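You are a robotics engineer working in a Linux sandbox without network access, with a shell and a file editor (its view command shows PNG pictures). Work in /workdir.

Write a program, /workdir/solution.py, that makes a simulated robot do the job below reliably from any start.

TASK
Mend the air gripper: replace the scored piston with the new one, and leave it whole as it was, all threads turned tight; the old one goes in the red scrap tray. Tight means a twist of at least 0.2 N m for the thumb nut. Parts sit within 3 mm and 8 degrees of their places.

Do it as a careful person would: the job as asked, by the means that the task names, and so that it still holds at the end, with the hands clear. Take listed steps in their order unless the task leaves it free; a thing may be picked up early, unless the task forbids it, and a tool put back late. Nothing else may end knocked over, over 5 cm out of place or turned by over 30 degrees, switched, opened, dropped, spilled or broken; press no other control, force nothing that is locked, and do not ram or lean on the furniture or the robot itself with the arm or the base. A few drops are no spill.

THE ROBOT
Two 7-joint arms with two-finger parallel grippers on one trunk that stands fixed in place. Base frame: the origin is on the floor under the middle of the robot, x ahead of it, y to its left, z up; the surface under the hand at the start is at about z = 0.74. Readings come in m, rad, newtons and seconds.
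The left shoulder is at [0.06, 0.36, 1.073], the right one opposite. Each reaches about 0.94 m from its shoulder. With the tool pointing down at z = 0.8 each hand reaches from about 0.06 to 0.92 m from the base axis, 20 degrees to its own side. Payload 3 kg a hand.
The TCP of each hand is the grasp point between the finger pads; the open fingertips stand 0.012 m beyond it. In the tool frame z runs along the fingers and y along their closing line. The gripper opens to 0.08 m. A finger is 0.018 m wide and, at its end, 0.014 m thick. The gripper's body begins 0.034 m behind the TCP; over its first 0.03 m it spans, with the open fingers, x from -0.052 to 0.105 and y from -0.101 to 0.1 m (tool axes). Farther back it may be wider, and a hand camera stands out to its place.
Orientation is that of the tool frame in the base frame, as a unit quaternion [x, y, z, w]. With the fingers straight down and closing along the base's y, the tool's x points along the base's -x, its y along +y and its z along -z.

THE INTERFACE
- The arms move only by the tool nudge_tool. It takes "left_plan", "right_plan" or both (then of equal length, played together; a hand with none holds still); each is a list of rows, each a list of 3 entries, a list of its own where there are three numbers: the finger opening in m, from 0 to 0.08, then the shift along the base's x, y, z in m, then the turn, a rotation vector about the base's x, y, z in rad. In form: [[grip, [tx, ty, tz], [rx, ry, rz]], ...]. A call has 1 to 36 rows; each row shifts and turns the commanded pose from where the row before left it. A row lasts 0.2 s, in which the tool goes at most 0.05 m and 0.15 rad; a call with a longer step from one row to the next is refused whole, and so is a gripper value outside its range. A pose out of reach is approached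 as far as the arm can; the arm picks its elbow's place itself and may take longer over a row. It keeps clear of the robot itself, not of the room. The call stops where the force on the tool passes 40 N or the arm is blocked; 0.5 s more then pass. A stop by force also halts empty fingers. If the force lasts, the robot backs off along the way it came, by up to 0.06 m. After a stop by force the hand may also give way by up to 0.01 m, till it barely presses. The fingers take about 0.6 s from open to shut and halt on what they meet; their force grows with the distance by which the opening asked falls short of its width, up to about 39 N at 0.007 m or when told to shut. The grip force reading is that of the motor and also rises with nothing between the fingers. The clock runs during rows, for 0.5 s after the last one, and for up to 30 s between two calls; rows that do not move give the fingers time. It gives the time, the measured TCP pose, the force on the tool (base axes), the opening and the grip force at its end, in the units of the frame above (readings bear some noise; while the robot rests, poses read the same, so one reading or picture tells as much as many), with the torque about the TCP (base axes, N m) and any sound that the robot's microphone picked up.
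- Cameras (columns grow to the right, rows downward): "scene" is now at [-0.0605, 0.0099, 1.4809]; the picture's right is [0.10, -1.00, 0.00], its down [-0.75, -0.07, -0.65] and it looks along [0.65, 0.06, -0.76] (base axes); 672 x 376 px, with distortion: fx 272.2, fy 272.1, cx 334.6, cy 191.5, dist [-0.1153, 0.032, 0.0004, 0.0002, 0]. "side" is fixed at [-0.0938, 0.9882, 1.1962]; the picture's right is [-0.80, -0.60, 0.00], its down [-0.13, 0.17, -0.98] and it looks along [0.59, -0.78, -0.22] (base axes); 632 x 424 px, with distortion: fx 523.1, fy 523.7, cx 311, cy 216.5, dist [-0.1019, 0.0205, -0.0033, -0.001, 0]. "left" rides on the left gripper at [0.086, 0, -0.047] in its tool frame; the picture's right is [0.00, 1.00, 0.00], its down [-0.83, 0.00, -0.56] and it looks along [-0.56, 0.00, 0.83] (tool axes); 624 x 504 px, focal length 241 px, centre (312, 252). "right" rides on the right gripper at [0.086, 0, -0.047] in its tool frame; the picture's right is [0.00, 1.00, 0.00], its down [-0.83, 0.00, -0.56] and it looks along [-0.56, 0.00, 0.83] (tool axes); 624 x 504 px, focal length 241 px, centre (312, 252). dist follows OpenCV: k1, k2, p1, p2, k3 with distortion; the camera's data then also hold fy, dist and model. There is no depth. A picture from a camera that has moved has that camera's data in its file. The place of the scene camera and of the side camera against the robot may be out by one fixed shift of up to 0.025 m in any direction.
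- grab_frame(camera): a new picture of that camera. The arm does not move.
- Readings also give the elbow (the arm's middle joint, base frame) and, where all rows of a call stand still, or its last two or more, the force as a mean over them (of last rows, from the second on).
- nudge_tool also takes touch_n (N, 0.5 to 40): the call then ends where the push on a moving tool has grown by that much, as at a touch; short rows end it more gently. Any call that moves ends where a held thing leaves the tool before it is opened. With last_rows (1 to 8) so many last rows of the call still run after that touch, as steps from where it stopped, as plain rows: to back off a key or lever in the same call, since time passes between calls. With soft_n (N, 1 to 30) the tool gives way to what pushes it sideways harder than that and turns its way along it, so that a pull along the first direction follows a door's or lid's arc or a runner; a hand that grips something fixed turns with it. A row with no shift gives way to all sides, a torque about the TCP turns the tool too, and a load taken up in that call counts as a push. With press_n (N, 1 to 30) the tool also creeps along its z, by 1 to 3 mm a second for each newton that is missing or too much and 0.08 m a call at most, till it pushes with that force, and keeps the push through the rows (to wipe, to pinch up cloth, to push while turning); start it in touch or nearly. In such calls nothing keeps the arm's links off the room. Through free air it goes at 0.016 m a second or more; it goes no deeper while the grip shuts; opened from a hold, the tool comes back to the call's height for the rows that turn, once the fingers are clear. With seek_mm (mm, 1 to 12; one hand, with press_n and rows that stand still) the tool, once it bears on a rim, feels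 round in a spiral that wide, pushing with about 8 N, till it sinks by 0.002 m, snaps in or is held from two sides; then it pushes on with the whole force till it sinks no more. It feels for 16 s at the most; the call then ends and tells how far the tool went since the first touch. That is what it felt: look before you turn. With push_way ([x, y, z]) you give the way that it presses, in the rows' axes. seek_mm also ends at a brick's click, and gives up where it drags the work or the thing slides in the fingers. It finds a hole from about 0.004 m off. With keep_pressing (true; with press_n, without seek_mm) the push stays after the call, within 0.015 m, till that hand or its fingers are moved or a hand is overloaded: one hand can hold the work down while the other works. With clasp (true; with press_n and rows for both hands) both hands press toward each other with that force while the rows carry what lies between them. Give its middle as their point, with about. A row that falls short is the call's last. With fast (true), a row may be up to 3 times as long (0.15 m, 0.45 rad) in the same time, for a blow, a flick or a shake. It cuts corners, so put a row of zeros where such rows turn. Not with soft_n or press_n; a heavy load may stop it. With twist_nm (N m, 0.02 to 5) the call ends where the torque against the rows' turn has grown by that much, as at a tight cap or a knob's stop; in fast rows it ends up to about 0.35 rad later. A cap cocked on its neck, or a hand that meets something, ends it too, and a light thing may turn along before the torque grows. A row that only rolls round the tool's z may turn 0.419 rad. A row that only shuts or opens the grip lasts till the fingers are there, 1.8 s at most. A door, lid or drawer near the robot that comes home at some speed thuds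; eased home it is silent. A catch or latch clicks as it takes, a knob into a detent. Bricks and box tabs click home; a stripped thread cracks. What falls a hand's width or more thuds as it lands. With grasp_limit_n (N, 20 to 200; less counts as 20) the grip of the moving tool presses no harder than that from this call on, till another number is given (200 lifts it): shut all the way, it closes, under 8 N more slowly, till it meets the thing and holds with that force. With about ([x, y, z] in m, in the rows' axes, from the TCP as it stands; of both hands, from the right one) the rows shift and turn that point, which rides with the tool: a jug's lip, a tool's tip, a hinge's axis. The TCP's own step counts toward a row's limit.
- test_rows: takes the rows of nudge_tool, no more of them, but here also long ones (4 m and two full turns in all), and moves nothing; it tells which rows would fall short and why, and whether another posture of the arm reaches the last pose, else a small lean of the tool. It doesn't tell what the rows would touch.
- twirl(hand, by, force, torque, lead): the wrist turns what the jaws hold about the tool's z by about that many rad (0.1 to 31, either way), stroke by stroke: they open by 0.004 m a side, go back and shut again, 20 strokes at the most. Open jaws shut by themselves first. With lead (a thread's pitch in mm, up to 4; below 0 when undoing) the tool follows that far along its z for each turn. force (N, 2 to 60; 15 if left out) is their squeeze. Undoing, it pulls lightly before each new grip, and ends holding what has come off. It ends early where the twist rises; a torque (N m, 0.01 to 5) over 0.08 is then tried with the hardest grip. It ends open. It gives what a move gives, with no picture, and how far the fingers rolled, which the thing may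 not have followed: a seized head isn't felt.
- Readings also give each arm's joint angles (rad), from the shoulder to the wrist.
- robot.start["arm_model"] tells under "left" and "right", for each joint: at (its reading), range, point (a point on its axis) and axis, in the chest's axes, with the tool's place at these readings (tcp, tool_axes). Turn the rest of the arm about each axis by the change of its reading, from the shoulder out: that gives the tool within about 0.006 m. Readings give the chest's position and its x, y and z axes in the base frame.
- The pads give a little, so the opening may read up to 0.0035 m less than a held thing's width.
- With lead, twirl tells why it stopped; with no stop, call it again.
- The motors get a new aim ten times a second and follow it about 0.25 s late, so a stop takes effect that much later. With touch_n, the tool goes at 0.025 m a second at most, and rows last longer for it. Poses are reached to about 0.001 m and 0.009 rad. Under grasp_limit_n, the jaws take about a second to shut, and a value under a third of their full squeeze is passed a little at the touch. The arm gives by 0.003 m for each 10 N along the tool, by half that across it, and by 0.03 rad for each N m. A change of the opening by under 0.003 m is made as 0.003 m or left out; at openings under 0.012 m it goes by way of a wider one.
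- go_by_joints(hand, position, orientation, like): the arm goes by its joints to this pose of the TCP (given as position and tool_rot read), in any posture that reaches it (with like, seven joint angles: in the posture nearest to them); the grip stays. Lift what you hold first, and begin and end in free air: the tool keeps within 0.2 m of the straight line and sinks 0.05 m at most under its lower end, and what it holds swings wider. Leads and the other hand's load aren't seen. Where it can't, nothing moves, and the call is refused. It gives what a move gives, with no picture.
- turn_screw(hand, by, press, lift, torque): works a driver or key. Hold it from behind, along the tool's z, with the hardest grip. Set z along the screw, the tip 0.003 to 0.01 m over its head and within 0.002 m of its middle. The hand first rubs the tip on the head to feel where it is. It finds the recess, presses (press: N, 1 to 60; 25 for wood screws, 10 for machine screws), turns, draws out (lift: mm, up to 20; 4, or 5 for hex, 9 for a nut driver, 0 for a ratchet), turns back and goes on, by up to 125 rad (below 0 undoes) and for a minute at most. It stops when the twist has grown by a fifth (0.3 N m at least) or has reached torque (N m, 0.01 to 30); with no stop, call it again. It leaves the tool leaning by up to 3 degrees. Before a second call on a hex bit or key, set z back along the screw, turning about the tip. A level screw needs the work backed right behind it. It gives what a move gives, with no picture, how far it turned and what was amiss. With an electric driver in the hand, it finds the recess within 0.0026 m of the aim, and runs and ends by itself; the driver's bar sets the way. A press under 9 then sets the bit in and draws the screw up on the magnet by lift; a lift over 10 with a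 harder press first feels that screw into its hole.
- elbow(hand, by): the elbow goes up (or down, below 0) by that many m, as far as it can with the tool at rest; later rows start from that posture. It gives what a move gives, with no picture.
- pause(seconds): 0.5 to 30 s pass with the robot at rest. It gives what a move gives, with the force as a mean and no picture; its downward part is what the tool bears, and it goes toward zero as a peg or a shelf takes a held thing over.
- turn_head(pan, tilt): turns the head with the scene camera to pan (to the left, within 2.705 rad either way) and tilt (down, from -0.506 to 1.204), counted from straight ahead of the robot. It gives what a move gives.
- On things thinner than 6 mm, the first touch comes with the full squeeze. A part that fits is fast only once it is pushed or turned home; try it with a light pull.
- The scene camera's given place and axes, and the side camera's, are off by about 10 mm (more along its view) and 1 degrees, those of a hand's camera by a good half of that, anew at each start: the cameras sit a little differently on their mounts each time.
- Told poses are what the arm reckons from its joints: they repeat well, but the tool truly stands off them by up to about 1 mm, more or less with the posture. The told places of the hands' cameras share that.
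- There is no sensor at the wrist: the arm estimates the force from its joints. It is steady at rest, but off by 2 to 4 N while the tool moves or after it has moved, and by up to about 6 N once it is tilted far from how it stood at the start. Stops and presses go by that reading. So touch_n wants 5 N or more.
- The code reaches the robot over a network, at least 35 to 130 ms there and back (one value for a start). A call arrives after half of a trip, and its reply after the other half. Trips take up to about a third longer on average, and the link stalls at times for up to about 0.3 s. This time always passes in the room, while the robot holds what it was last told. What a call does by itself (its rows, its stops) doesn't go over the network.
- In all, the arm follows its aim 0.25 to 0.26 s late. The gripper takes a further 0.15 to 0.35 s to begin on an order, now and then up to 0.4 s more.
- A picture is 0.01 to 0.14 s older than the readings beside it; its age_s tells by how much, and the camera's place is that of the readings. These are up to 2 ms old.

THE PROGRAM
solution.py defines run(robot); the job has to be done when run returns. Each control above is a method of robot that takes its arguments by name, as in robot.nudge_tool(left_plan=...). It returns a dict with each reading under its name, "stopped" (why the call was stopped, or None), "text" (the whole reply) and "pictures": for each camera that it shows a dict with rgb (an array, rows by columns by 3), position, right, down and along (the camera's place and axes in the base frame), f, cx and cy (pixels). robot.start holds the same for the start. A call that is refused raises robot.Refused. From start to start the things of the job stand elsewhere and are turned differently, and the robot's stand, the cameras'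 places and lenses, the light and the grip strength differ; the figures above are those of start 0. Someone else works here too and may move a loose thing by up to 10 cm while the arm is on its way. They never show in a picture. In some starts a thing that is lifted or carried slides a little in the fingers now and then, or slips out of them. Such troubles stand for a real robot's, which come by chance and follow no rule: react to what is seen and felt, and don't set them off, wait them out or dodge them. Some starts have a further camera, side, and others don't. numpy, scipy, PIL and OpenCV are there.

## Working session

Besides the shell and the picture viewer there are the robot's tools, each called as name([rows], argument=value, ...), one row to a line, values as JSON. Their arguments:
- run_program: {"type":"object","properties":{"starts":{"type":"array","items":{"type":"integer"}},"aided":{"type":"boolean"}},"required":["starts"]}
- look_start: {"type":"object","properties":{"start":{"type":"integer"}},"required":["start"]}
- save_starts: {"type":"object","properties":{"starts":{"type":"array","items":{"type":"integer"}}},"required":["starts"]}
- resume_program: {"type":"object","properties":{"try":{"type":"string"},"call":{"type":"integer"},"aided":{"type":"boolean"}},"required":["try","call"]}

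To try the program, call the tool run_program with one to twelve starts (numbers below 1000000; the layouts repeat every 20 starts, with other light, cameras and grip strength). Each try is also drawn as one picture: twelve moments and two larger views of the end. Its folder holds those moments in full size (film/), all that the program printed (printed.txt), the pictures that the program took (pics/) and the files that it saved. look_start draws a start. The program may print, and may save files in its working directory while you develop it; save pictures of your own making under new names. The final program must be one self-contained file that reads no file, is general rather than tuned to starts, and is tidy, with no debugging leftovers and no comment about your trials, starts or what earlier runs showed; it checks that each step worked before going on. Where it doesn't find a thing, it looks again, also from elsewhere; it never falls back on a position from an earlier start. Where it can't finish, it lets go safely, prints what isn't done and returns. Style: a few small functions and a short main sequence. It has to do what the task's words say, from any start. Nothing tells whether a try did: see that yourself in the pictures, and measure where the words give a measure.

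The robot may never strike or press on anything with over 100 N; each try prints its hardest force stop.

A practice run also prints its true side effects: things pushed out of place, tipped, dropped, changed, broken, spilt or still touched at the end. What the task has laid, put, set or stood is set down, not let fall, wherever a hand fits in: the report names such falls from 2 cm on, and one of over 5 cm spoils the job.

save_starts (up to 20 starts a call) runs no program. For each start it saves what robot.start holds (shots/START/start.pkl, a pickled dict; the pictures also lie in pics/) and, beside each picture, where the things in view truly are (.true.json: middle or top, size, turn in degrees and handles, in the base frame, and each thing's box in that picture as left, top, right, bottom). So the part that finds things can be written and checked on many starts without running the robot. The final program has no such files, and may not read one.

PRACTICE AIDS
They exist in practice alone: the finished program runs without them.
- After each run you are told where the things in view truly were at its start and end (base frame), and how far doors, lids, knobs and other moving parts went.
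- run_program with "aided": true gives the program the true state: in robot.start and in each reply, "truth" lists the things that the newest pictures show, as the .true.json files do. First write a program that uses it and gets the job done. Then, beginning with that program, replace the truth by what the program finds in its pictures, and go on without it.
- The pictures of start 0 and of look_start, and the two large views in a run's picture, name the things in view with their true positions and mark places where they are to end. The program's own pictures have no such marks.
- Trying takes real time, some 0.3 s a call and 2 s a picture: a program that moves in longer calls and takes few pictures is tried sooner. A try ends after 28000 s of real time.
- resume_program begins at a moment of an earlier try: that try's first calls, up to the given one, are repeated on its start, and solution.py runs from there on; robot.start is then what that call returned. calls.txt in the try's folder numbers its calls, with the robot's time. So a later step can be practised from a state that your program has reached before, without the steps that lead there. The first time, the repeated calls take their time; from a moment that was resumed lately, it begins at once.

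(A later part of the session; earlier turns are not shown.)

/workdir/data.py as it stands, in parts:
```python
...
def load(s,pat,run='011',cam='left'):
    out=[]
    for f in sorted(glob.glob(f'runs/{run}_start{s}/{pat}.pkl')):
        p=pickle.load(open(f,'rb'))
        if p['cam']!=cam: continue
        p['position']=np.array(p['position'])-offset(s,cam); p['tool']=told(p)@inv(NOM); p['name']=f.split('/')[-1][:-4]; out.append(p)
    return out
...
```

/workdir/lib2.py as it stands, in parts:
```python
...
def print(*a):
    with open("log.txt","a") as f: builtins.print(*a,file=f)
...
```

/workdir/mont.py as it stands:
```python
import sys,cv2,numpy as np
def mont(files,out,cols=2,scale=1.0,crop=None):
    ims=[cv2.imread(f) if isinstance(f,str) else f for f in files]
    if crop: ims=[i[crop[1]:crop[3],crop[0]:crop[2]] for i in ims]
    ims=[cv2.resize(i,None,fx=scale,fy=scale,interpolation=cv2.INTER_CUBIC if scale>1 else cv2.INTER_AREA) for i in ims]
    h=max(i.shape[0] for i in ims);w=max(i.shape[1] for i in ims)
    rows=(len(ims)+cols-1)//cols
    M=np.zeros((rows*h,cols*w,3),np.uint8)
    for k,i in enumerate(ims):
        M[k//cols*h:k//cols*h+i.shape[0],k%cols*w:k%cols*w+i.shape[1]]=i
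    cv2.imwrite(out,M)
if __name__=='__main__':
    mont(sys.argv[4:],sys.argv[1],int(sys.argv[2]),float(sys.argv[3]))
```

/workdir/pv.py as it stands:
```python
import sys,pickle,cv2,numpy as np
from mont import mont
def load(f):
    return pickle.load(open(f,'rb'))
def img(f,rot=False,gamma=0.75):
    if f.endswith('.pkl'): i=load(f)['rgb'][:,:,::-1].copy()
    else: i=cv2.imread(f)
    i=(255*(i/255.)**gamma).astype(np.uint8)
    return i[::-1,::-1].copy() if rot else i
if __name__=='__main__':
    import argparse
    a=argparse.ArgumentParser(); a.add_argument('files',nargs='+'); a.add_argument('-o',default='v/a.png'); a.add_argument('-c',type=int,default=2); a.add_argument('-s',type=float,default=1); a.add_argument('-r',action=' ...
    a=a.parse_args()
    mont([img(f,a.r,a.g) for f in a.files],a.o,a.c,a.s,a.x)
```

```bash
cd /workdir; cat lib2.py; cat aided1.py
```

```text
import numpy as np, cv2, pickle, time, os, builtins
from scipy.spatial.transform import Rotation as Rot
Z=[0,0,0]
def print(*a):
    with open("log.txt","a") as f: builtins.print(*a,file=f)
DOWN = np.diag([-1.0, 1.0, -1.0])
def rotv(v): return Rot.from_rotvec(v).as_matrix()
def yawed(deg,lean=0): return rotv([0,0,np.radians(deg)])@rotv([0,np.radians(lean),0]) @ DOWN
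CAM_P=np.array([0.086,0,-0.047])
NP=[0]
def short(rep):
    keep=[l for l in rep['text'].split('\n') if not l.startswith(('left','right','chest','head','time','stops so'))]
    s=' | '.join(keep)
    for a,b in (('the force on the tool changed by as much as was asked','TOUCH'),("; the commanded pose now lies on the row's line, as far along as the tool got",''),('; the commanded pose is now the measured one',''),(' (the readings are from after the stop)',''),(' (left hand)',''),(' (right hand)','')): s=s.replace(a,b)
    return s[:300]
class Arm:
    def __init__(s, robot, name):
        s.r, s.n = robot, name
        s.sync(robot.start); s.cp=s.p.copy(); s.cR=s.R.copy()
        s.g = 0.0 if robot.start[name+'_gripper_force']>10 else min(0.08,robot.start[name+'_finger_gap'])
    def sync(s, rep):
        s.last=rep
        s.p = np.array(rep[s.n+'_position']); s.R = Rot.from_quat(rep[s.n+'_tool_rot']).as_matrix()
        s.F=np.array(rep[s.n+'_contact_force']); s.M=np.array(rep[s.n+'_moment']); s.gap=rep[s.n+'_finger_gap']; s.gf=rep[s.n+'_gripper_force']
    def show(s,tag=''):
        l=s.last
        f=lambda v,n=1:'['+' '.join(f'{x:.{n}f}' for x in v)+']'
        print(f"[{tag}] t={l['time']} p={f(s.p*1000)} e={f((s.p-s.cp)*1000)} rv={f(np.degrees(Rot.from_matrix(s.R@DOWN.T).as_rotvec()))} F={f(s.F)} M={f(s.M,2)} gap={s.gap*1000:.1f} gf={s.gf} {short(l)}")
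    def rows(s, rows, **kw):
        rep = s.r.nudge_tool(**{s.n+'_plan': rows}, **kw)
        s.sync(rep)
        for g,t,w in rows:
            s.cp=s.cp+t; s.cR=rotv(w)@s.cR; s.g=g
        if rep['stopped'] and 'on the row' in rep['stopped'] and 'touch_n' in kw: s.cp[2]=s.p[2]
        elif rep['stopped'] or 'press_n' in kw or 'soft_n' in kw: s.cp=s.p.copy(); s.cR=s.R.copy()
        return rep
    def path(s,*pts,g=None,step=0.045,tag='go',free=False,**kw):
        if g is not None: s.g=g
        rows=[]; p0,R0=s.cp,s.cR
        for pt in pts:
            p,R=pt[:2]; st=pt[2] if len(pt)>2 else step
            p=p0 if p is None else np.array(p,float); R=R0 if R is None else R
            d=p-p0; w=Rot.from_matrix(R@R0.T).as_rotvec()
            n = int(max(1,np.ceil(np.linalg.norm(d)/st), np.ceil(np.linalg.norm(w)/0.145)))
            rows+=[[s.g,list(d/n),list(w/n)]]*n; p0,R0=p,R
        for k in range(0,len(rows),36):
            rep=s.rows(rows[k:k+36],**kw)
            if rep['stopped']: break
        s.show(tag)
        if free and not rep['stopped']:
            s.cp=s.cp+0.3*(s.p-s.cp); s.cR=rotv(0.3*Rot.from_matrix(s.R@s.cR.T).as_rotvec())@s.cR
        return rep
    def go(s,p=None,R=None,**kw): return s.path((p,R),**kw)
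    def grip(s,g,**kw):
        rep=s.rows([[g,Z,Z]],**kw); s.show('grip'); return rep
    def pic(s,name,cam=None):
        cam=cam or s.n
        rep=s.r.grab_frame(camera=cam)
        p=dict(rep['pictures'][cam]); p['tcp']=s.p.copy(); p['R']=s.R.copy(); p['truth']=rep.get('truth') or []; p['gap']=s.gap; p['cam']=cam
        NP[0]+=1; name=f'{NP[0]:03d}_{name}'
        pickle.dump(p,open(name+'.pkl','wb'))
        if p['truth']:
            t='; '.join(f"{x['name'].split()[0 if 'p' in x['name'].split()[1][0] else 1]} {[round(v*1000) for v in x['centre']]} y{x.get('yaw'):.0f} t{x.get('tilt')}" for x in p['truth'] if 'centre' in x and x['name']!='leaflet' and changed(x))
            print('  PIC',name,t)
        return p
_seen=set()
def changed(x):
    k=(x['name'],tuple(x['centre']),x['yaw'],x['tilt'])
    if k in _seen: return False
    _seen.add(k); return True
def truth(rep,name):
    return [x for x in rep['truth'] if x['name']==name]
# name: truth name, half height, grasp offset (y, z over the bottom), opening, width, half x, half y, seat (y, bottom z), clear z of the bottom
P={'nut+':('thumb nut',0.0105,0,0.0138,0.04,0.0245,0.013,0.013,0.07,0.8465,0.858),
   'nut-':('thumb nut',0.0105,0,0.0138,0.04,0.0245,0.013,0.013,-0.07,0.8465,0.858),
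   'cover':('cover plate',0.004,0.062,0.0133,0.072,0.0536,0.027,0.085,0,0.83,0.896),
   'jaw+':('gripper jaw',0.039,-0.005,0.052,0.045,0.0238,0.012,0.02,0.0305,0.808,0.84),
   'jaw-':('gripper jaw',0.039,0.005,0.052,0.045,0.0238,0.012,0.02,-0.0305,0.808,0.84),
   'guide':('guide plate',0.017,0,0.0145,0.074,0.054,0.027,0.085,0,0.796,0.86),
   'old':('scored piston',0.03,0,0.046,0.04,0.0132,0.02,0.02,0,0.764,0.806),
   'new':('new piston',0.03,0,0.040,0.04,0.0132,0.02,0.02,0,0.764,0.806)}
class Lost(Exception): pass
def near(pic,n,c):
    L=truth(pic,P[n][0])
    if not L: return None
    return min(L,key=lambda t:np.linalg.norm(np.array(t['centre'])-c))
def holding(A,n): return A.gf>15 and abs(A.gap-P[n][5])<0.004
def lost(A,n):
    print('!!!! LOST',n); A.pic('lost_'+n)
    A.r.pause(seconds=2); A.path((A.cp+[0,0,0.1],None),g=0.08); A.pic('lost2_'+n); A.pic('lost3_'+n,'scene'); raise Lost(n)
def spot(G,n,taken):
    hx,hy=P[n][6:8]; gy=P[n][2]; best=None
    for x in np.arange(0.27,G[0]-0.05,0.01):
        for y in np.arange(-0.25,0.5,0.01):
            d=np.hypot(x-0.06,y+gy-0.36)
            if not 0.3<d<0.72: continue
            ok=True
            for (tx,ty,ax,ay,tall) in taken:
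                if abs(x-tx)<ax+P[n][4]/2+0.045 and abs(y-ty)<ay+hy+0.025: ok=False
                if tall and abs(x-tx)<ax+0.12 and -0.07-ay<ty-y-gy<0.12+ay: ok=False
            c=np.hypot(x-G[0],y-G[1]-P[n][8])
            if ok and (best is None or c<best[0]): best=(c,x,y)
    taken.append((best[1],best[2],hx,hy,n[:3]=='jaw'))
    return np.array(best[1:])
def take(A,n,c,yaw=-90,hi=0.93):
    """c: centre"""
    _,hh,gy,gz,op=P[n][:5]
    for k in range(3):
        g=np.array(c)+[0,gy,gz-hh]
        top=max(g[2]+0.05,c[2]+hh+0.02)
        if k==0: A.path((A.cp*[1,1,0]+[0,0,max(hi,A.cp[2])],None),([g[0],g[1],hi],yawed(yaw)),([g[0],g[1],top],None),g=op,free=True)
        else: A.go([g[0],g[1],top],free=True)
        t=near(A.pic('look_'+n),n,c)
        if t is None: print('not seen'); break
        d=np.linalg.norm(np.array(t['centre'])-c); c=np.array(t['centre'])
        if d>0.003: print('!!!! MOVED',n,d)
        if t['tilt']>8: raise Lost(n)
        if d<0.01: break
    g=c+[0,gy,gz-hh]
    if n[:3] in('cov','jaw','gui'):
        a=(t['yaw'] if t else -90); a=(a+180)%180-180; yaw=a; g=c+rotv([0,0,np.radians(a+90)])@[0,gy,gz-hh]
    A.path(([g[0],g[1],top],yawed(yaw)),(g,None,0.025))
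    A.grip(0)
    if not holding(A,n): print('!!!! MISSED',n); A.pic('missed_'+n); A.grip(op); raise Lost(n)
    A.pic('grip_'+n)
    return g[2]-(c[2]-hh)
def carry(A,n,gz,xy,zend,above,yaw=-90,out=True):
    gy=P[n][2]; zc=P[n][10]+gz; p=A.cp.copy(); q=np.array([xy[0],xy[1]+gy,zend+gz])
    if out:
        mid=p[:2]+[-0.085 if q[0]<p[0]-0.05 else 0,0]
        A.path(([p[0],p[1],zc],None,0.008),([*mid,zc],None,0.025),([q[0],q[1],max(0.82+gz,q[2]+above)],yawed(yaw),0.035),(q+[0,0,above],None,0.03),free=True,tag='carry')
    else:
        A.path((p+[0,0,0.02],None,0.008),([p[0],p[1],zc],None,0.025),([q[0],q[1],zc],yawed(yaw),0.03),free=True,tag='carry')
    if not holding(A,n): lost(A,n)
    t=near(A.pic('over_'+n),n,A.p)
    if t is not None:
        off=np.array(t['centre'])-A.p+[0,gy,gz-P[n][1]]
        print('   in hand',np.round(off*1000,1),t['tilt'])
        if np.abs(off).max()>0.0025 or t['tilt']>2: print('!!!! SLID',n); q=q-off
    A.go([q[0],q[1],A.cp[2]],yawed(yaw)) if np.linalg.norm(A.cp[:2]-q[:2])>0.002 else None
    A.path((q+[0,0,0.004],None,0.005),(q-[0,0,0.004],None,0.002),touch_n=8,tag='down '+n)
    print('   short by',round((A.p[2]-q[2])*1000,1))
    if not holding(A,n): lost(A,n)
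def release(A,n):
    A.grip(P[n][4]); A.go(A.cp+[0,0,0.05],step=0.025,free=True); A.pic('left_'+n)
AS=0.41; E1=[0,0,1e-3]; E2=[0,0,-1e-3]; DZ=0.00125*AS/2/np.pi
def stroke(s,dz):
    return [[0.033,Z,[0,0,s*1e-3]]]+[[0.033,[0,0,(dz-5*s*DZ)/5],[0,0,-s*AS]]]*5+[[0,Z,[0,0,-s*1e-3]]]+[[0,[0,0,s*DZ],[0,0,s*AS]]]*5
def unscrew(L,xy):
    L.path((L.cp*[1,1,0]+[0,0,max(0.93,L.cp[2])],None),([*xy,0.93],yawed(-90-58.7)),([*xy,0.88],None),g=0.036,free=True)
    L.go([*xy,0.8555],step=0.015)
    L.grip(0.0)
    L.rows([[0,[0,0,DZ],[0,0,AS]]]*5); L.show('first')
    for k in range(6):
        L.rows(stroke(1,0.00023)*3); L.show('3 strokes')
    for k in range(8):
        z=L.p[2]; zc=L.cp[2]
        L.rows([[0,[0,0,z+0.0035-zc],Z]]); L.show('pull')
        if L.p[2]-z>0.0022 and L.F[2]>-3.5: break
        L.rows([[0,[0,0,zc-L.cp[2]],Z]]+stroke(1,0.0003))
    t=near(L.pic('off'),'nut+',L.p)
    return L.p[2]-t['centre'][2]+0.0105
def screw(L,hard):
    L.rows([[0,[0,0,-0.002],Z]]+[[0,[0,0,-DZ],[0,0,-AS]]]*5); L.show('first')
    z=L.p[2]
    L.rows([[0,[0,0,z+0.003-L.cp[2]],Z]]); L.show('pull')
    L.rows([[0,[0,0,z-L.cp[2]],Z]]); L.pic('started')
    dz=(0.8555-L.cp[2])/18
    for k in range(5):
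        r=L.rows(stroke(-1,dz)*3); L.show('3 strokes')
        if r['stopped'] or L.gap<0.02: raise Lost('screw')
    L.pic('screwed')
    for k in range(8):
        st=stroke(-1,dz if k<3 else 0)
        L.rows(st[:7]); L.show('back')
        r=L.rows(st[7:],twist_nm=0.35); L.show('stroke')
        if r['stopped']: break
    L.rows([[0,Z,Z]]*3); L.show('rest'); L.pic('tight')
    for k in range(hard):
        L.rows([[0,Z,[0,0,-0.03]]]+[[0,Z,Z]]*2); L.show('more')
    L.grip(0.034); L.pic('tight2')
    L.go(L.cp+[0,0,0.06])
def run(robot):
    t0=time.time()
    try: job(robot)
    except Lost as e: print('ABORT',e)
    except Exception:
        import traceback; print(traceback.format_exc())
    print('wall',time.time()-t0)
def job(robot):
    L=Arm(robot,'left'); Rr=Arm(robot,'right')
    Rr.go([0.4,-0.5,1.1])
    L.go([0.45,0.15,1.12],yawed(0,15),free=True); pv=L.pic('survey')
    G=np.array(truth(robot.start,'cover plate')[0]['centre'])[:2]
    N=np.array((truth(pv,'new piston')+truth(robot.start,'new piston'))[0]['centre'])
    T=np.array((truth(pv,'scrap')+truth(robot.start,'scrap'))[0]['top'])
    for k,(yaw,lean,d) in enumerate([(0,0,(-0.02,0,0.93)),(-60,25,(0,0,0.94)),(-150,0,(0,0,0.93))]):
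        L.go([G[0]+d[0],G[1]+d[1],d[2]],yawed(yaw,lean),free=True); L.pic(f'cal{k}')
    L.pic('scene','scene')
    taken=[(G[0],G[1],0.045,0.11,False),(G[0],G[1],0.027,0.085,True),(N[0],N[1],0.02,0.02,True),(T[0],T[1],0.06,0.075,False)]
    at={}
    seat=lambda n:np.array([G[0],G[1]+P[n][8],P[n][9]+P[n][1]])
    for n in ('nut+','nut-','cover','jaw+','jaw-','guide'):
        try:
            gz=unscrew(L,seat(n)[:2]) if n[:3]=='nut' else take(L,n,seat(n))
            xy=spot(G,n,taken)
            carry(L,n,gz,xy,0.74,0.012); release(L,n); at[n]=np.array([*xy,0.74+P[n][1]])
        except Lost:
            if n[:3]=='nut': continue
            gz=take(L,n,seat(n)); carry(L,n,gz,xy,0.74,0.012); release(L,n); at[n]=np.array([*xy,0.74+P[n][1]])
    print('MARK open')
    A=L
    if G[1]<0.12:
        L.go(L.cp*[1,1,0]+[0,0,0.95]); L.go([0.45,0.35,1.0]); A=Rr
    for k in range(2):
        try:
            gz=take(A,'old',seat('old')); carry(A,'old',gz,T[:2]+([-0.025,0.04] if A is L else [0,0]),0.744,0.012); release(A,'old'); break
        except Lost: pass
    if A is Rr: Rr.go(Rr.cp*[1,1,0]+[0,0,0.95]); Rr.go([0.4,-0.5,1.1])
    at['new']=N
    for n in ('new','guide','jaw-','jaw+','cover','nut-','nut+'):
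        if n not in at: continue
        for k in range(2):
            try:
                yaw=-90
                if n=='new' and N[0]>G[0]+0.05: yaw=0 if abs(N[1]-G[1])<0.03 else -10
                gz=take(L,n,at[n],yaw)
                carry(L,n,gz,seat(n)[:2],P[n][9],0,-90+58.7 if n[:3]=='nut' else -90,False); break
            except Lost:
                if k: raise
        if n[:3]=='nut': screw(L,0 if n=='nut-' or G[0]>0.6 else 14)
        else: release(L,n)
    L.go([*G,0.95],yawed(-60)); L.pic('end')
```

```bash
cd /workdir; ls runs/011_start0 | head -80 | tr '\n' ' '; timeout 60 python3 pv.py runs/011_start0/001_survey.pkl runs/011_start0/002_cal0.pkl runs/011_start0/003_cal1.pkl runs/011_start0/005_scene.pkl -c 2 -s 1; cat t4.py
```

```text
001_survey.pkl 002_cal0.pkl 003_cal1.pkl 004_cal2.pkl 005_scene.pkl 006_off.pkl 007_over_nut+.pkl 008_left_nut+.pkl 009_off.pkl 010_over_nut-.pkl 011_left_nut-.pkl 012_look_cover.pkl 013_grip_cover.pkl 014_over_cover.pkl 015_left_cover.pkl 016_look_jaw+.pkl 017_grip_jaw+.pkl 018_over_jaw+.pkl 019_left_jaw+.pkl 020_look_jaw-.pkl 021_grip_jaw-.pkl 022_over_jaw-.pkl 023_left_jaw-.pkl 024_look_guide.pkl 025_grip_guide.pkl 026_over_guide.pkl 027_left_guide.pkl 028_look_old.pkl 029_grip_old.pkl 030_over_old.pkl 031_left_old.pkl 032_look_new.pkl 033_missed_new.pkl 034_look_new.pkl 035_missed_new.pkl calls.txt film film.png log.txt pics printed.txt solution.py from ft import *
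import collections
def whole(A):
    J=SH['gripper jaw'][0]
    return [(BODY,A),(GUIDE,A@pose((0,0,.056))),(COVER,A@pose((0,0,.09))),(WEDGE,A@pose((0,0,.0712))),(NUT,A@pose((0,.07,.098))),(NUT,A@pose((0,-.07,.098))),(J,A@pose((0,.0305,.068))),(J,A@pose((0,-.0305,.068),(0,0,np.pi)))]
for s in dt.S:
    A=pose((*dt.getG(s),TABLE)); e=mount(s)@inv(NOM@mo[s]); print(s,'mount err',np.degrees(turn_of(e)).round(2),end=' | ')
    for p in dt.load(s,'00[234]*'):
        v=mkview(s,p); t0=time.time()
        m,sc=fit([v],whole(A),[],A@pose((0,0,.07)),(2,2,2,.5,.5,.5))
        print(np.degrees(p['tool'][:3,:3].T@turn_of(m)).round(2),((m@A@pose((0,0,.07)))[:3,3]*1000-(A@pose((0,0,.07)))[:3,3]*1000).round(1),round(sc,2),end=' | ')
    print(round(time.time()-t0,1))
R=collections.defaultdict(list)
for s in (0,2,6,8,13,14,15,17,19):
    G=dt.getG(s); A=pose((*G,TABLE))
    for p in dt.load(s,'*over_*'):
        kind,n=p['name'].split('_')[1:]
        T=tthings(p['truth']); c=[t for t in T if t[0]==KEY[n[:3]]]
        if not c: continue
        t=min(c,key=lambda t:np.linalg.norm(t[2][:3,3]-p['tool'][:3,3]))
        if np.linalg.norm(t[2][:2,3]-p['tool'][:2,3])>0.08 or np.linalg.norm(t[2][:2,3]-G)>0.075: continue
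        order=['new','gui','jaw-','jaw+','cov','nut-','nut+']; k=order.index(n if n in order else n[:3])
        W=whole(A); grp=[W[0]]+[(SH['new piston'][0],A@pose((0,0,.024))),W[1],W[7],W[6],W[2],W[5],W[4]][:k]+([W[3]] if k>1 else [])
        v=mkview(s,p); fr=p['tool']
        m,sc=fit([v],[t[1:]],grp,fr,(3,.5,4,.5,4,.5)); P=m@t[2]
        m2,sc2=fit([v],grp,[(t[1],P)],A@pose((0,0,.07)),(2,2,1,0,0,.5))
        e=(inv(m2)@P-t[2])[:3,3]*1000
        R[n].append(np.r_[e,np.degrees(turn_of(inv(m2)@m)),(m2@A-A)[:3,3]*1000,sc2])
for k in R: a=np.array(R[k]); print(k,len(a),'mean',a.mean(0).round(1),'sd',a.std(0).round(1),a[:,-1].min().round(2))
```

View /workdir/v/a.png

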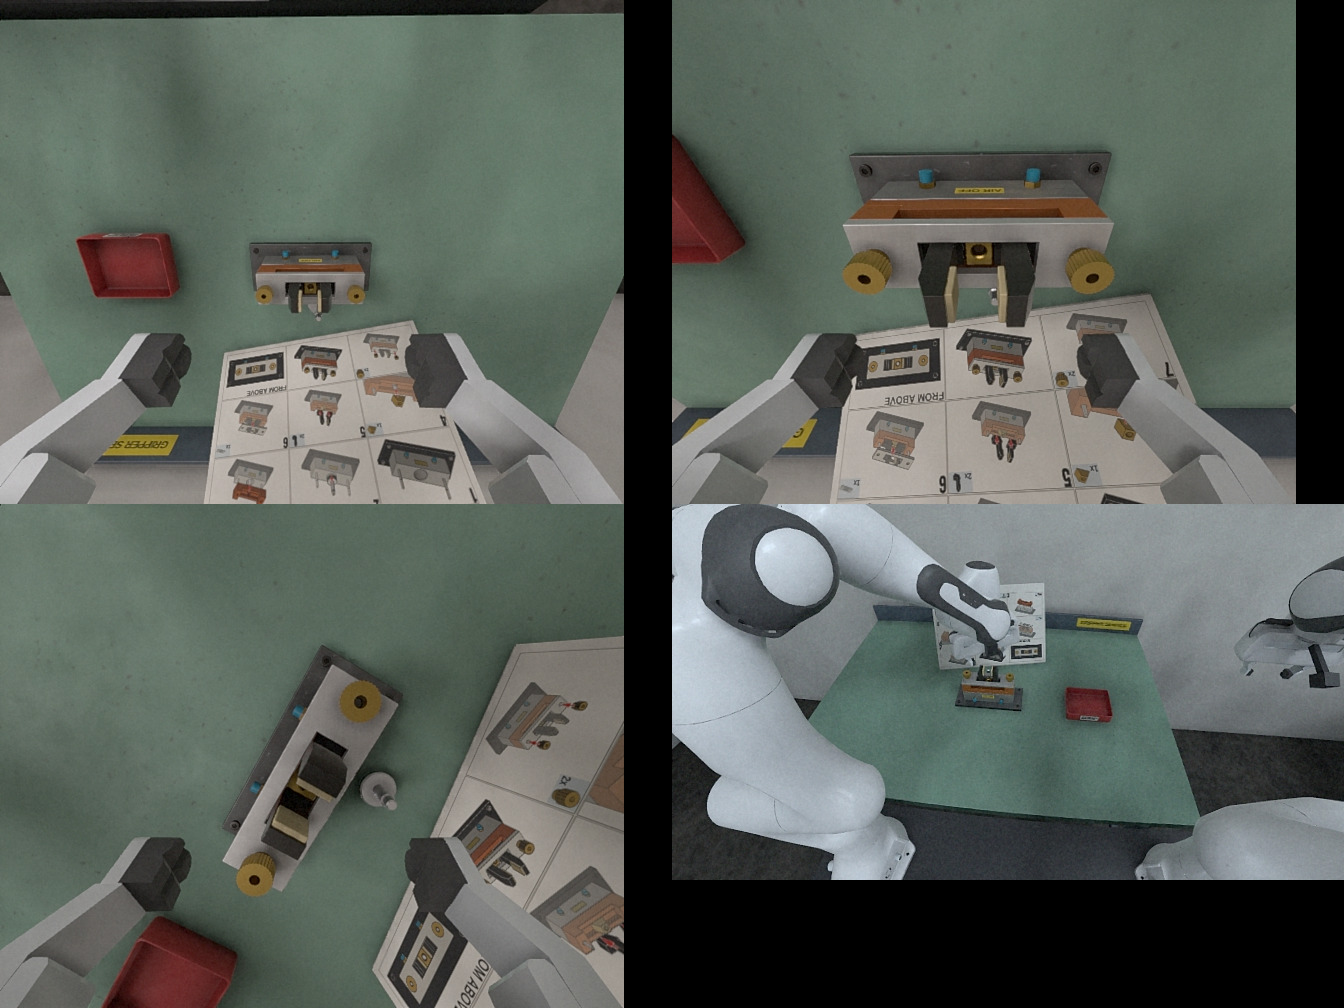

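```bash
cd /workdir; ls shots | tr '\n' ' '; ls shots/0 shots/0/pics; timeout 60 python3 - <<'E'
import json,glob
for s in range(20):
    seen={}
    for f in glob.glob(f'shots/{s}/pics/*.true.json'):
        d=json.load(open(f))
        d=d if isinstance(d,list) else d.get('things',d)
        for t in d: seen.setdefault(t['name'],t)
    g=lambda n:seen.get(n,{}).get('centre') or seen.get(n,{}).get('top')
    print(s,g('cover plate'),seen.get('cover plate',{}).get('yaw'),'new',g('new piston'),'tray',g('red scrap tray'),seen.get('red scrap tray',{}).get('yaw'),'leaf',g('leaflet'),seen.get('leaflet',{}).get('yaw'))
print(seen.keys()); print(seen['leaflet']); print(seen['thumb nut'])
E
```

```text
0 1 10 11 12 13 14 15 16 17 18 19 2 3 4 5 6 7 8 9 shots/0:
pics
start.pkl

shots/0/pics:
000_left.json
000_left.png
000_left.true.json
000_right.json
000_right.png
000_right.true.json
000_scene.json
000_scene.png
000_scene.true.json
000_side.json
000_side.png
000_side.true.json
0 [0.57, 0.15, 0.834] -90.0 new [0.652, 0.164, 0.77] tray [0.56, -0.19, 0.757] -90.0 leaf None None
1 [0.62, 0.1, 0.834] -90.0 new [0.608, 0.26, 0.77] tray [0.61, -0.24, 0.757] -90.0 leaf None None
2 [0.67, 0.15, 0.834] -90.0 new [0.527, 0.127, 0.77] tray [0.66, -0.19, 0.757] -90.0 leaf None None
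3 [0.57, 0.15, 0.834] -90.0 new [0.436, 0.134, 0.77] tray [0.56, -0.19, 0.757] -90.0 leaf None None
4 [0.67, 0.15, 0.834] -90.0 new [0.571, 0.425, 0.77] tray None None leaf None None
5 [0.62, 0.0, 0.834] -90.0 new [0.617, 0.152, 0.77] tray [0.61, -0.34, 0.757] -90.0 leaf None None
6 [0.62, -0.05, 0.834] -90.0 new [0.439, 0.031, 0.77] tray [0.61, -0.39, 0.757] -90.0 leaf [0.787, -0.041, 0.873] -87.0
7 [0.62, 0.05, 0.834] -90.0 new [0.475, 0.202, 0.77] tray [0.61, -0.29, 0.757] -90.0 leaf [0.907, 0.174, 0.873] -79.0
8 [0.57, 0.0, 0.834] -90.0 new [0.31, 0.248, 0.77] tray [0.56, -0.34, 0.757] -90.0 leaf [0.809, 0.095, 0.873] -74.0
9 [0.57, 0.05, 0.834] -90.0 new [0.408, 0.084, 0.77] tray [0.56, -0.29, 0.757] -90.0 leaf [0.811, 0.14, 0.873] -78.0
10 [0.57, 0.1, 0.834] -90.0 new [0.572, 0.385, 0.77] tray [0.56, -0.24, 0.757] -90.0 leaf None None
11 [0.57, 0.05, 0.834] -90.0 new [0.512, 0.195, 0.77] tray [0.56, -0.29, 0.757] -90.0 leaf [0.86, 0.032, 0.873] -105.0
12 [0.62, 0.1, 0.834] -90.0 new [0.625, 0.257, 0.77] tray [0.61, -0.24, 0.757] -90.0 leaf None None
13 [0.62, 0.1, 0.834] -90.0 new [0.544, 0.221, 0.77] tray [0.61, -0.24, 0.757] -90.0 leaf None None
14 [0.57, 0.15, 0.834] -90.0 new [0.667, 0.109, 0.77] tray [0.56, -0.19, 0.757] -90.0 leaf None None
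15 [0.57, 0.05, 0.834] -90.0 new [0.422, 0.058, 0.77] tray [0.56, -0.29, 0.757] -90.0 leaf [0.781, 0.136, 0.873] -106.0
16 [0.62, 0.1, 0.834] -90.0 new [0.563, 0.367, 0.77] tray [0.61, -0.24, 0.757] -90.0 leaf None None
17 [0.57, -0.05, 0.834] -90.0 new [0.387, 0.052, 0.77] tray [0.56, -0.39, 0.757] -90.0 leaf [0.748, -0.051, 0.873] -95.0
18 [0.62, 0.0, 0.834] -90.0 new [0.58, 0.241, 0.77] tray [0.61, -0.34, 0.757] -90.0 leaf None None
19 [0.57, 0.05, 0.834] -90.0 new [0.633, 0.198, 0.77] tray [0.56, -0.29, 0.757] -90.0 leaf [0.868, -0.028, 0.873] -89.0
dict_keys(['new piston', 'guide plate', 'brass wedge', 'gripper jaw', 'cover plate', 'thumb nut', 'scrap', 'leaflet', 'red scrap tray'])
{'name': 'leaflet', 'centre': [0.868, -0.028, 0.873], 'size': [0.42, 0.193, 0.265], 'yaw': -89.0, 'tilt': 0, 'foot_top_z': [0.74, 1.005], 'box': [0, 91, 260, 337]}
{'name': 'thumb nut', 'centre': [0.57, 0.12, 0.848], 'size': [0.026, 0.026, 0.021], 'yaw': -90.0, 'tilt': 0, 'foot_top_z': [0.838, 0.859], 'box': [236, 273, 257, 297]}
```

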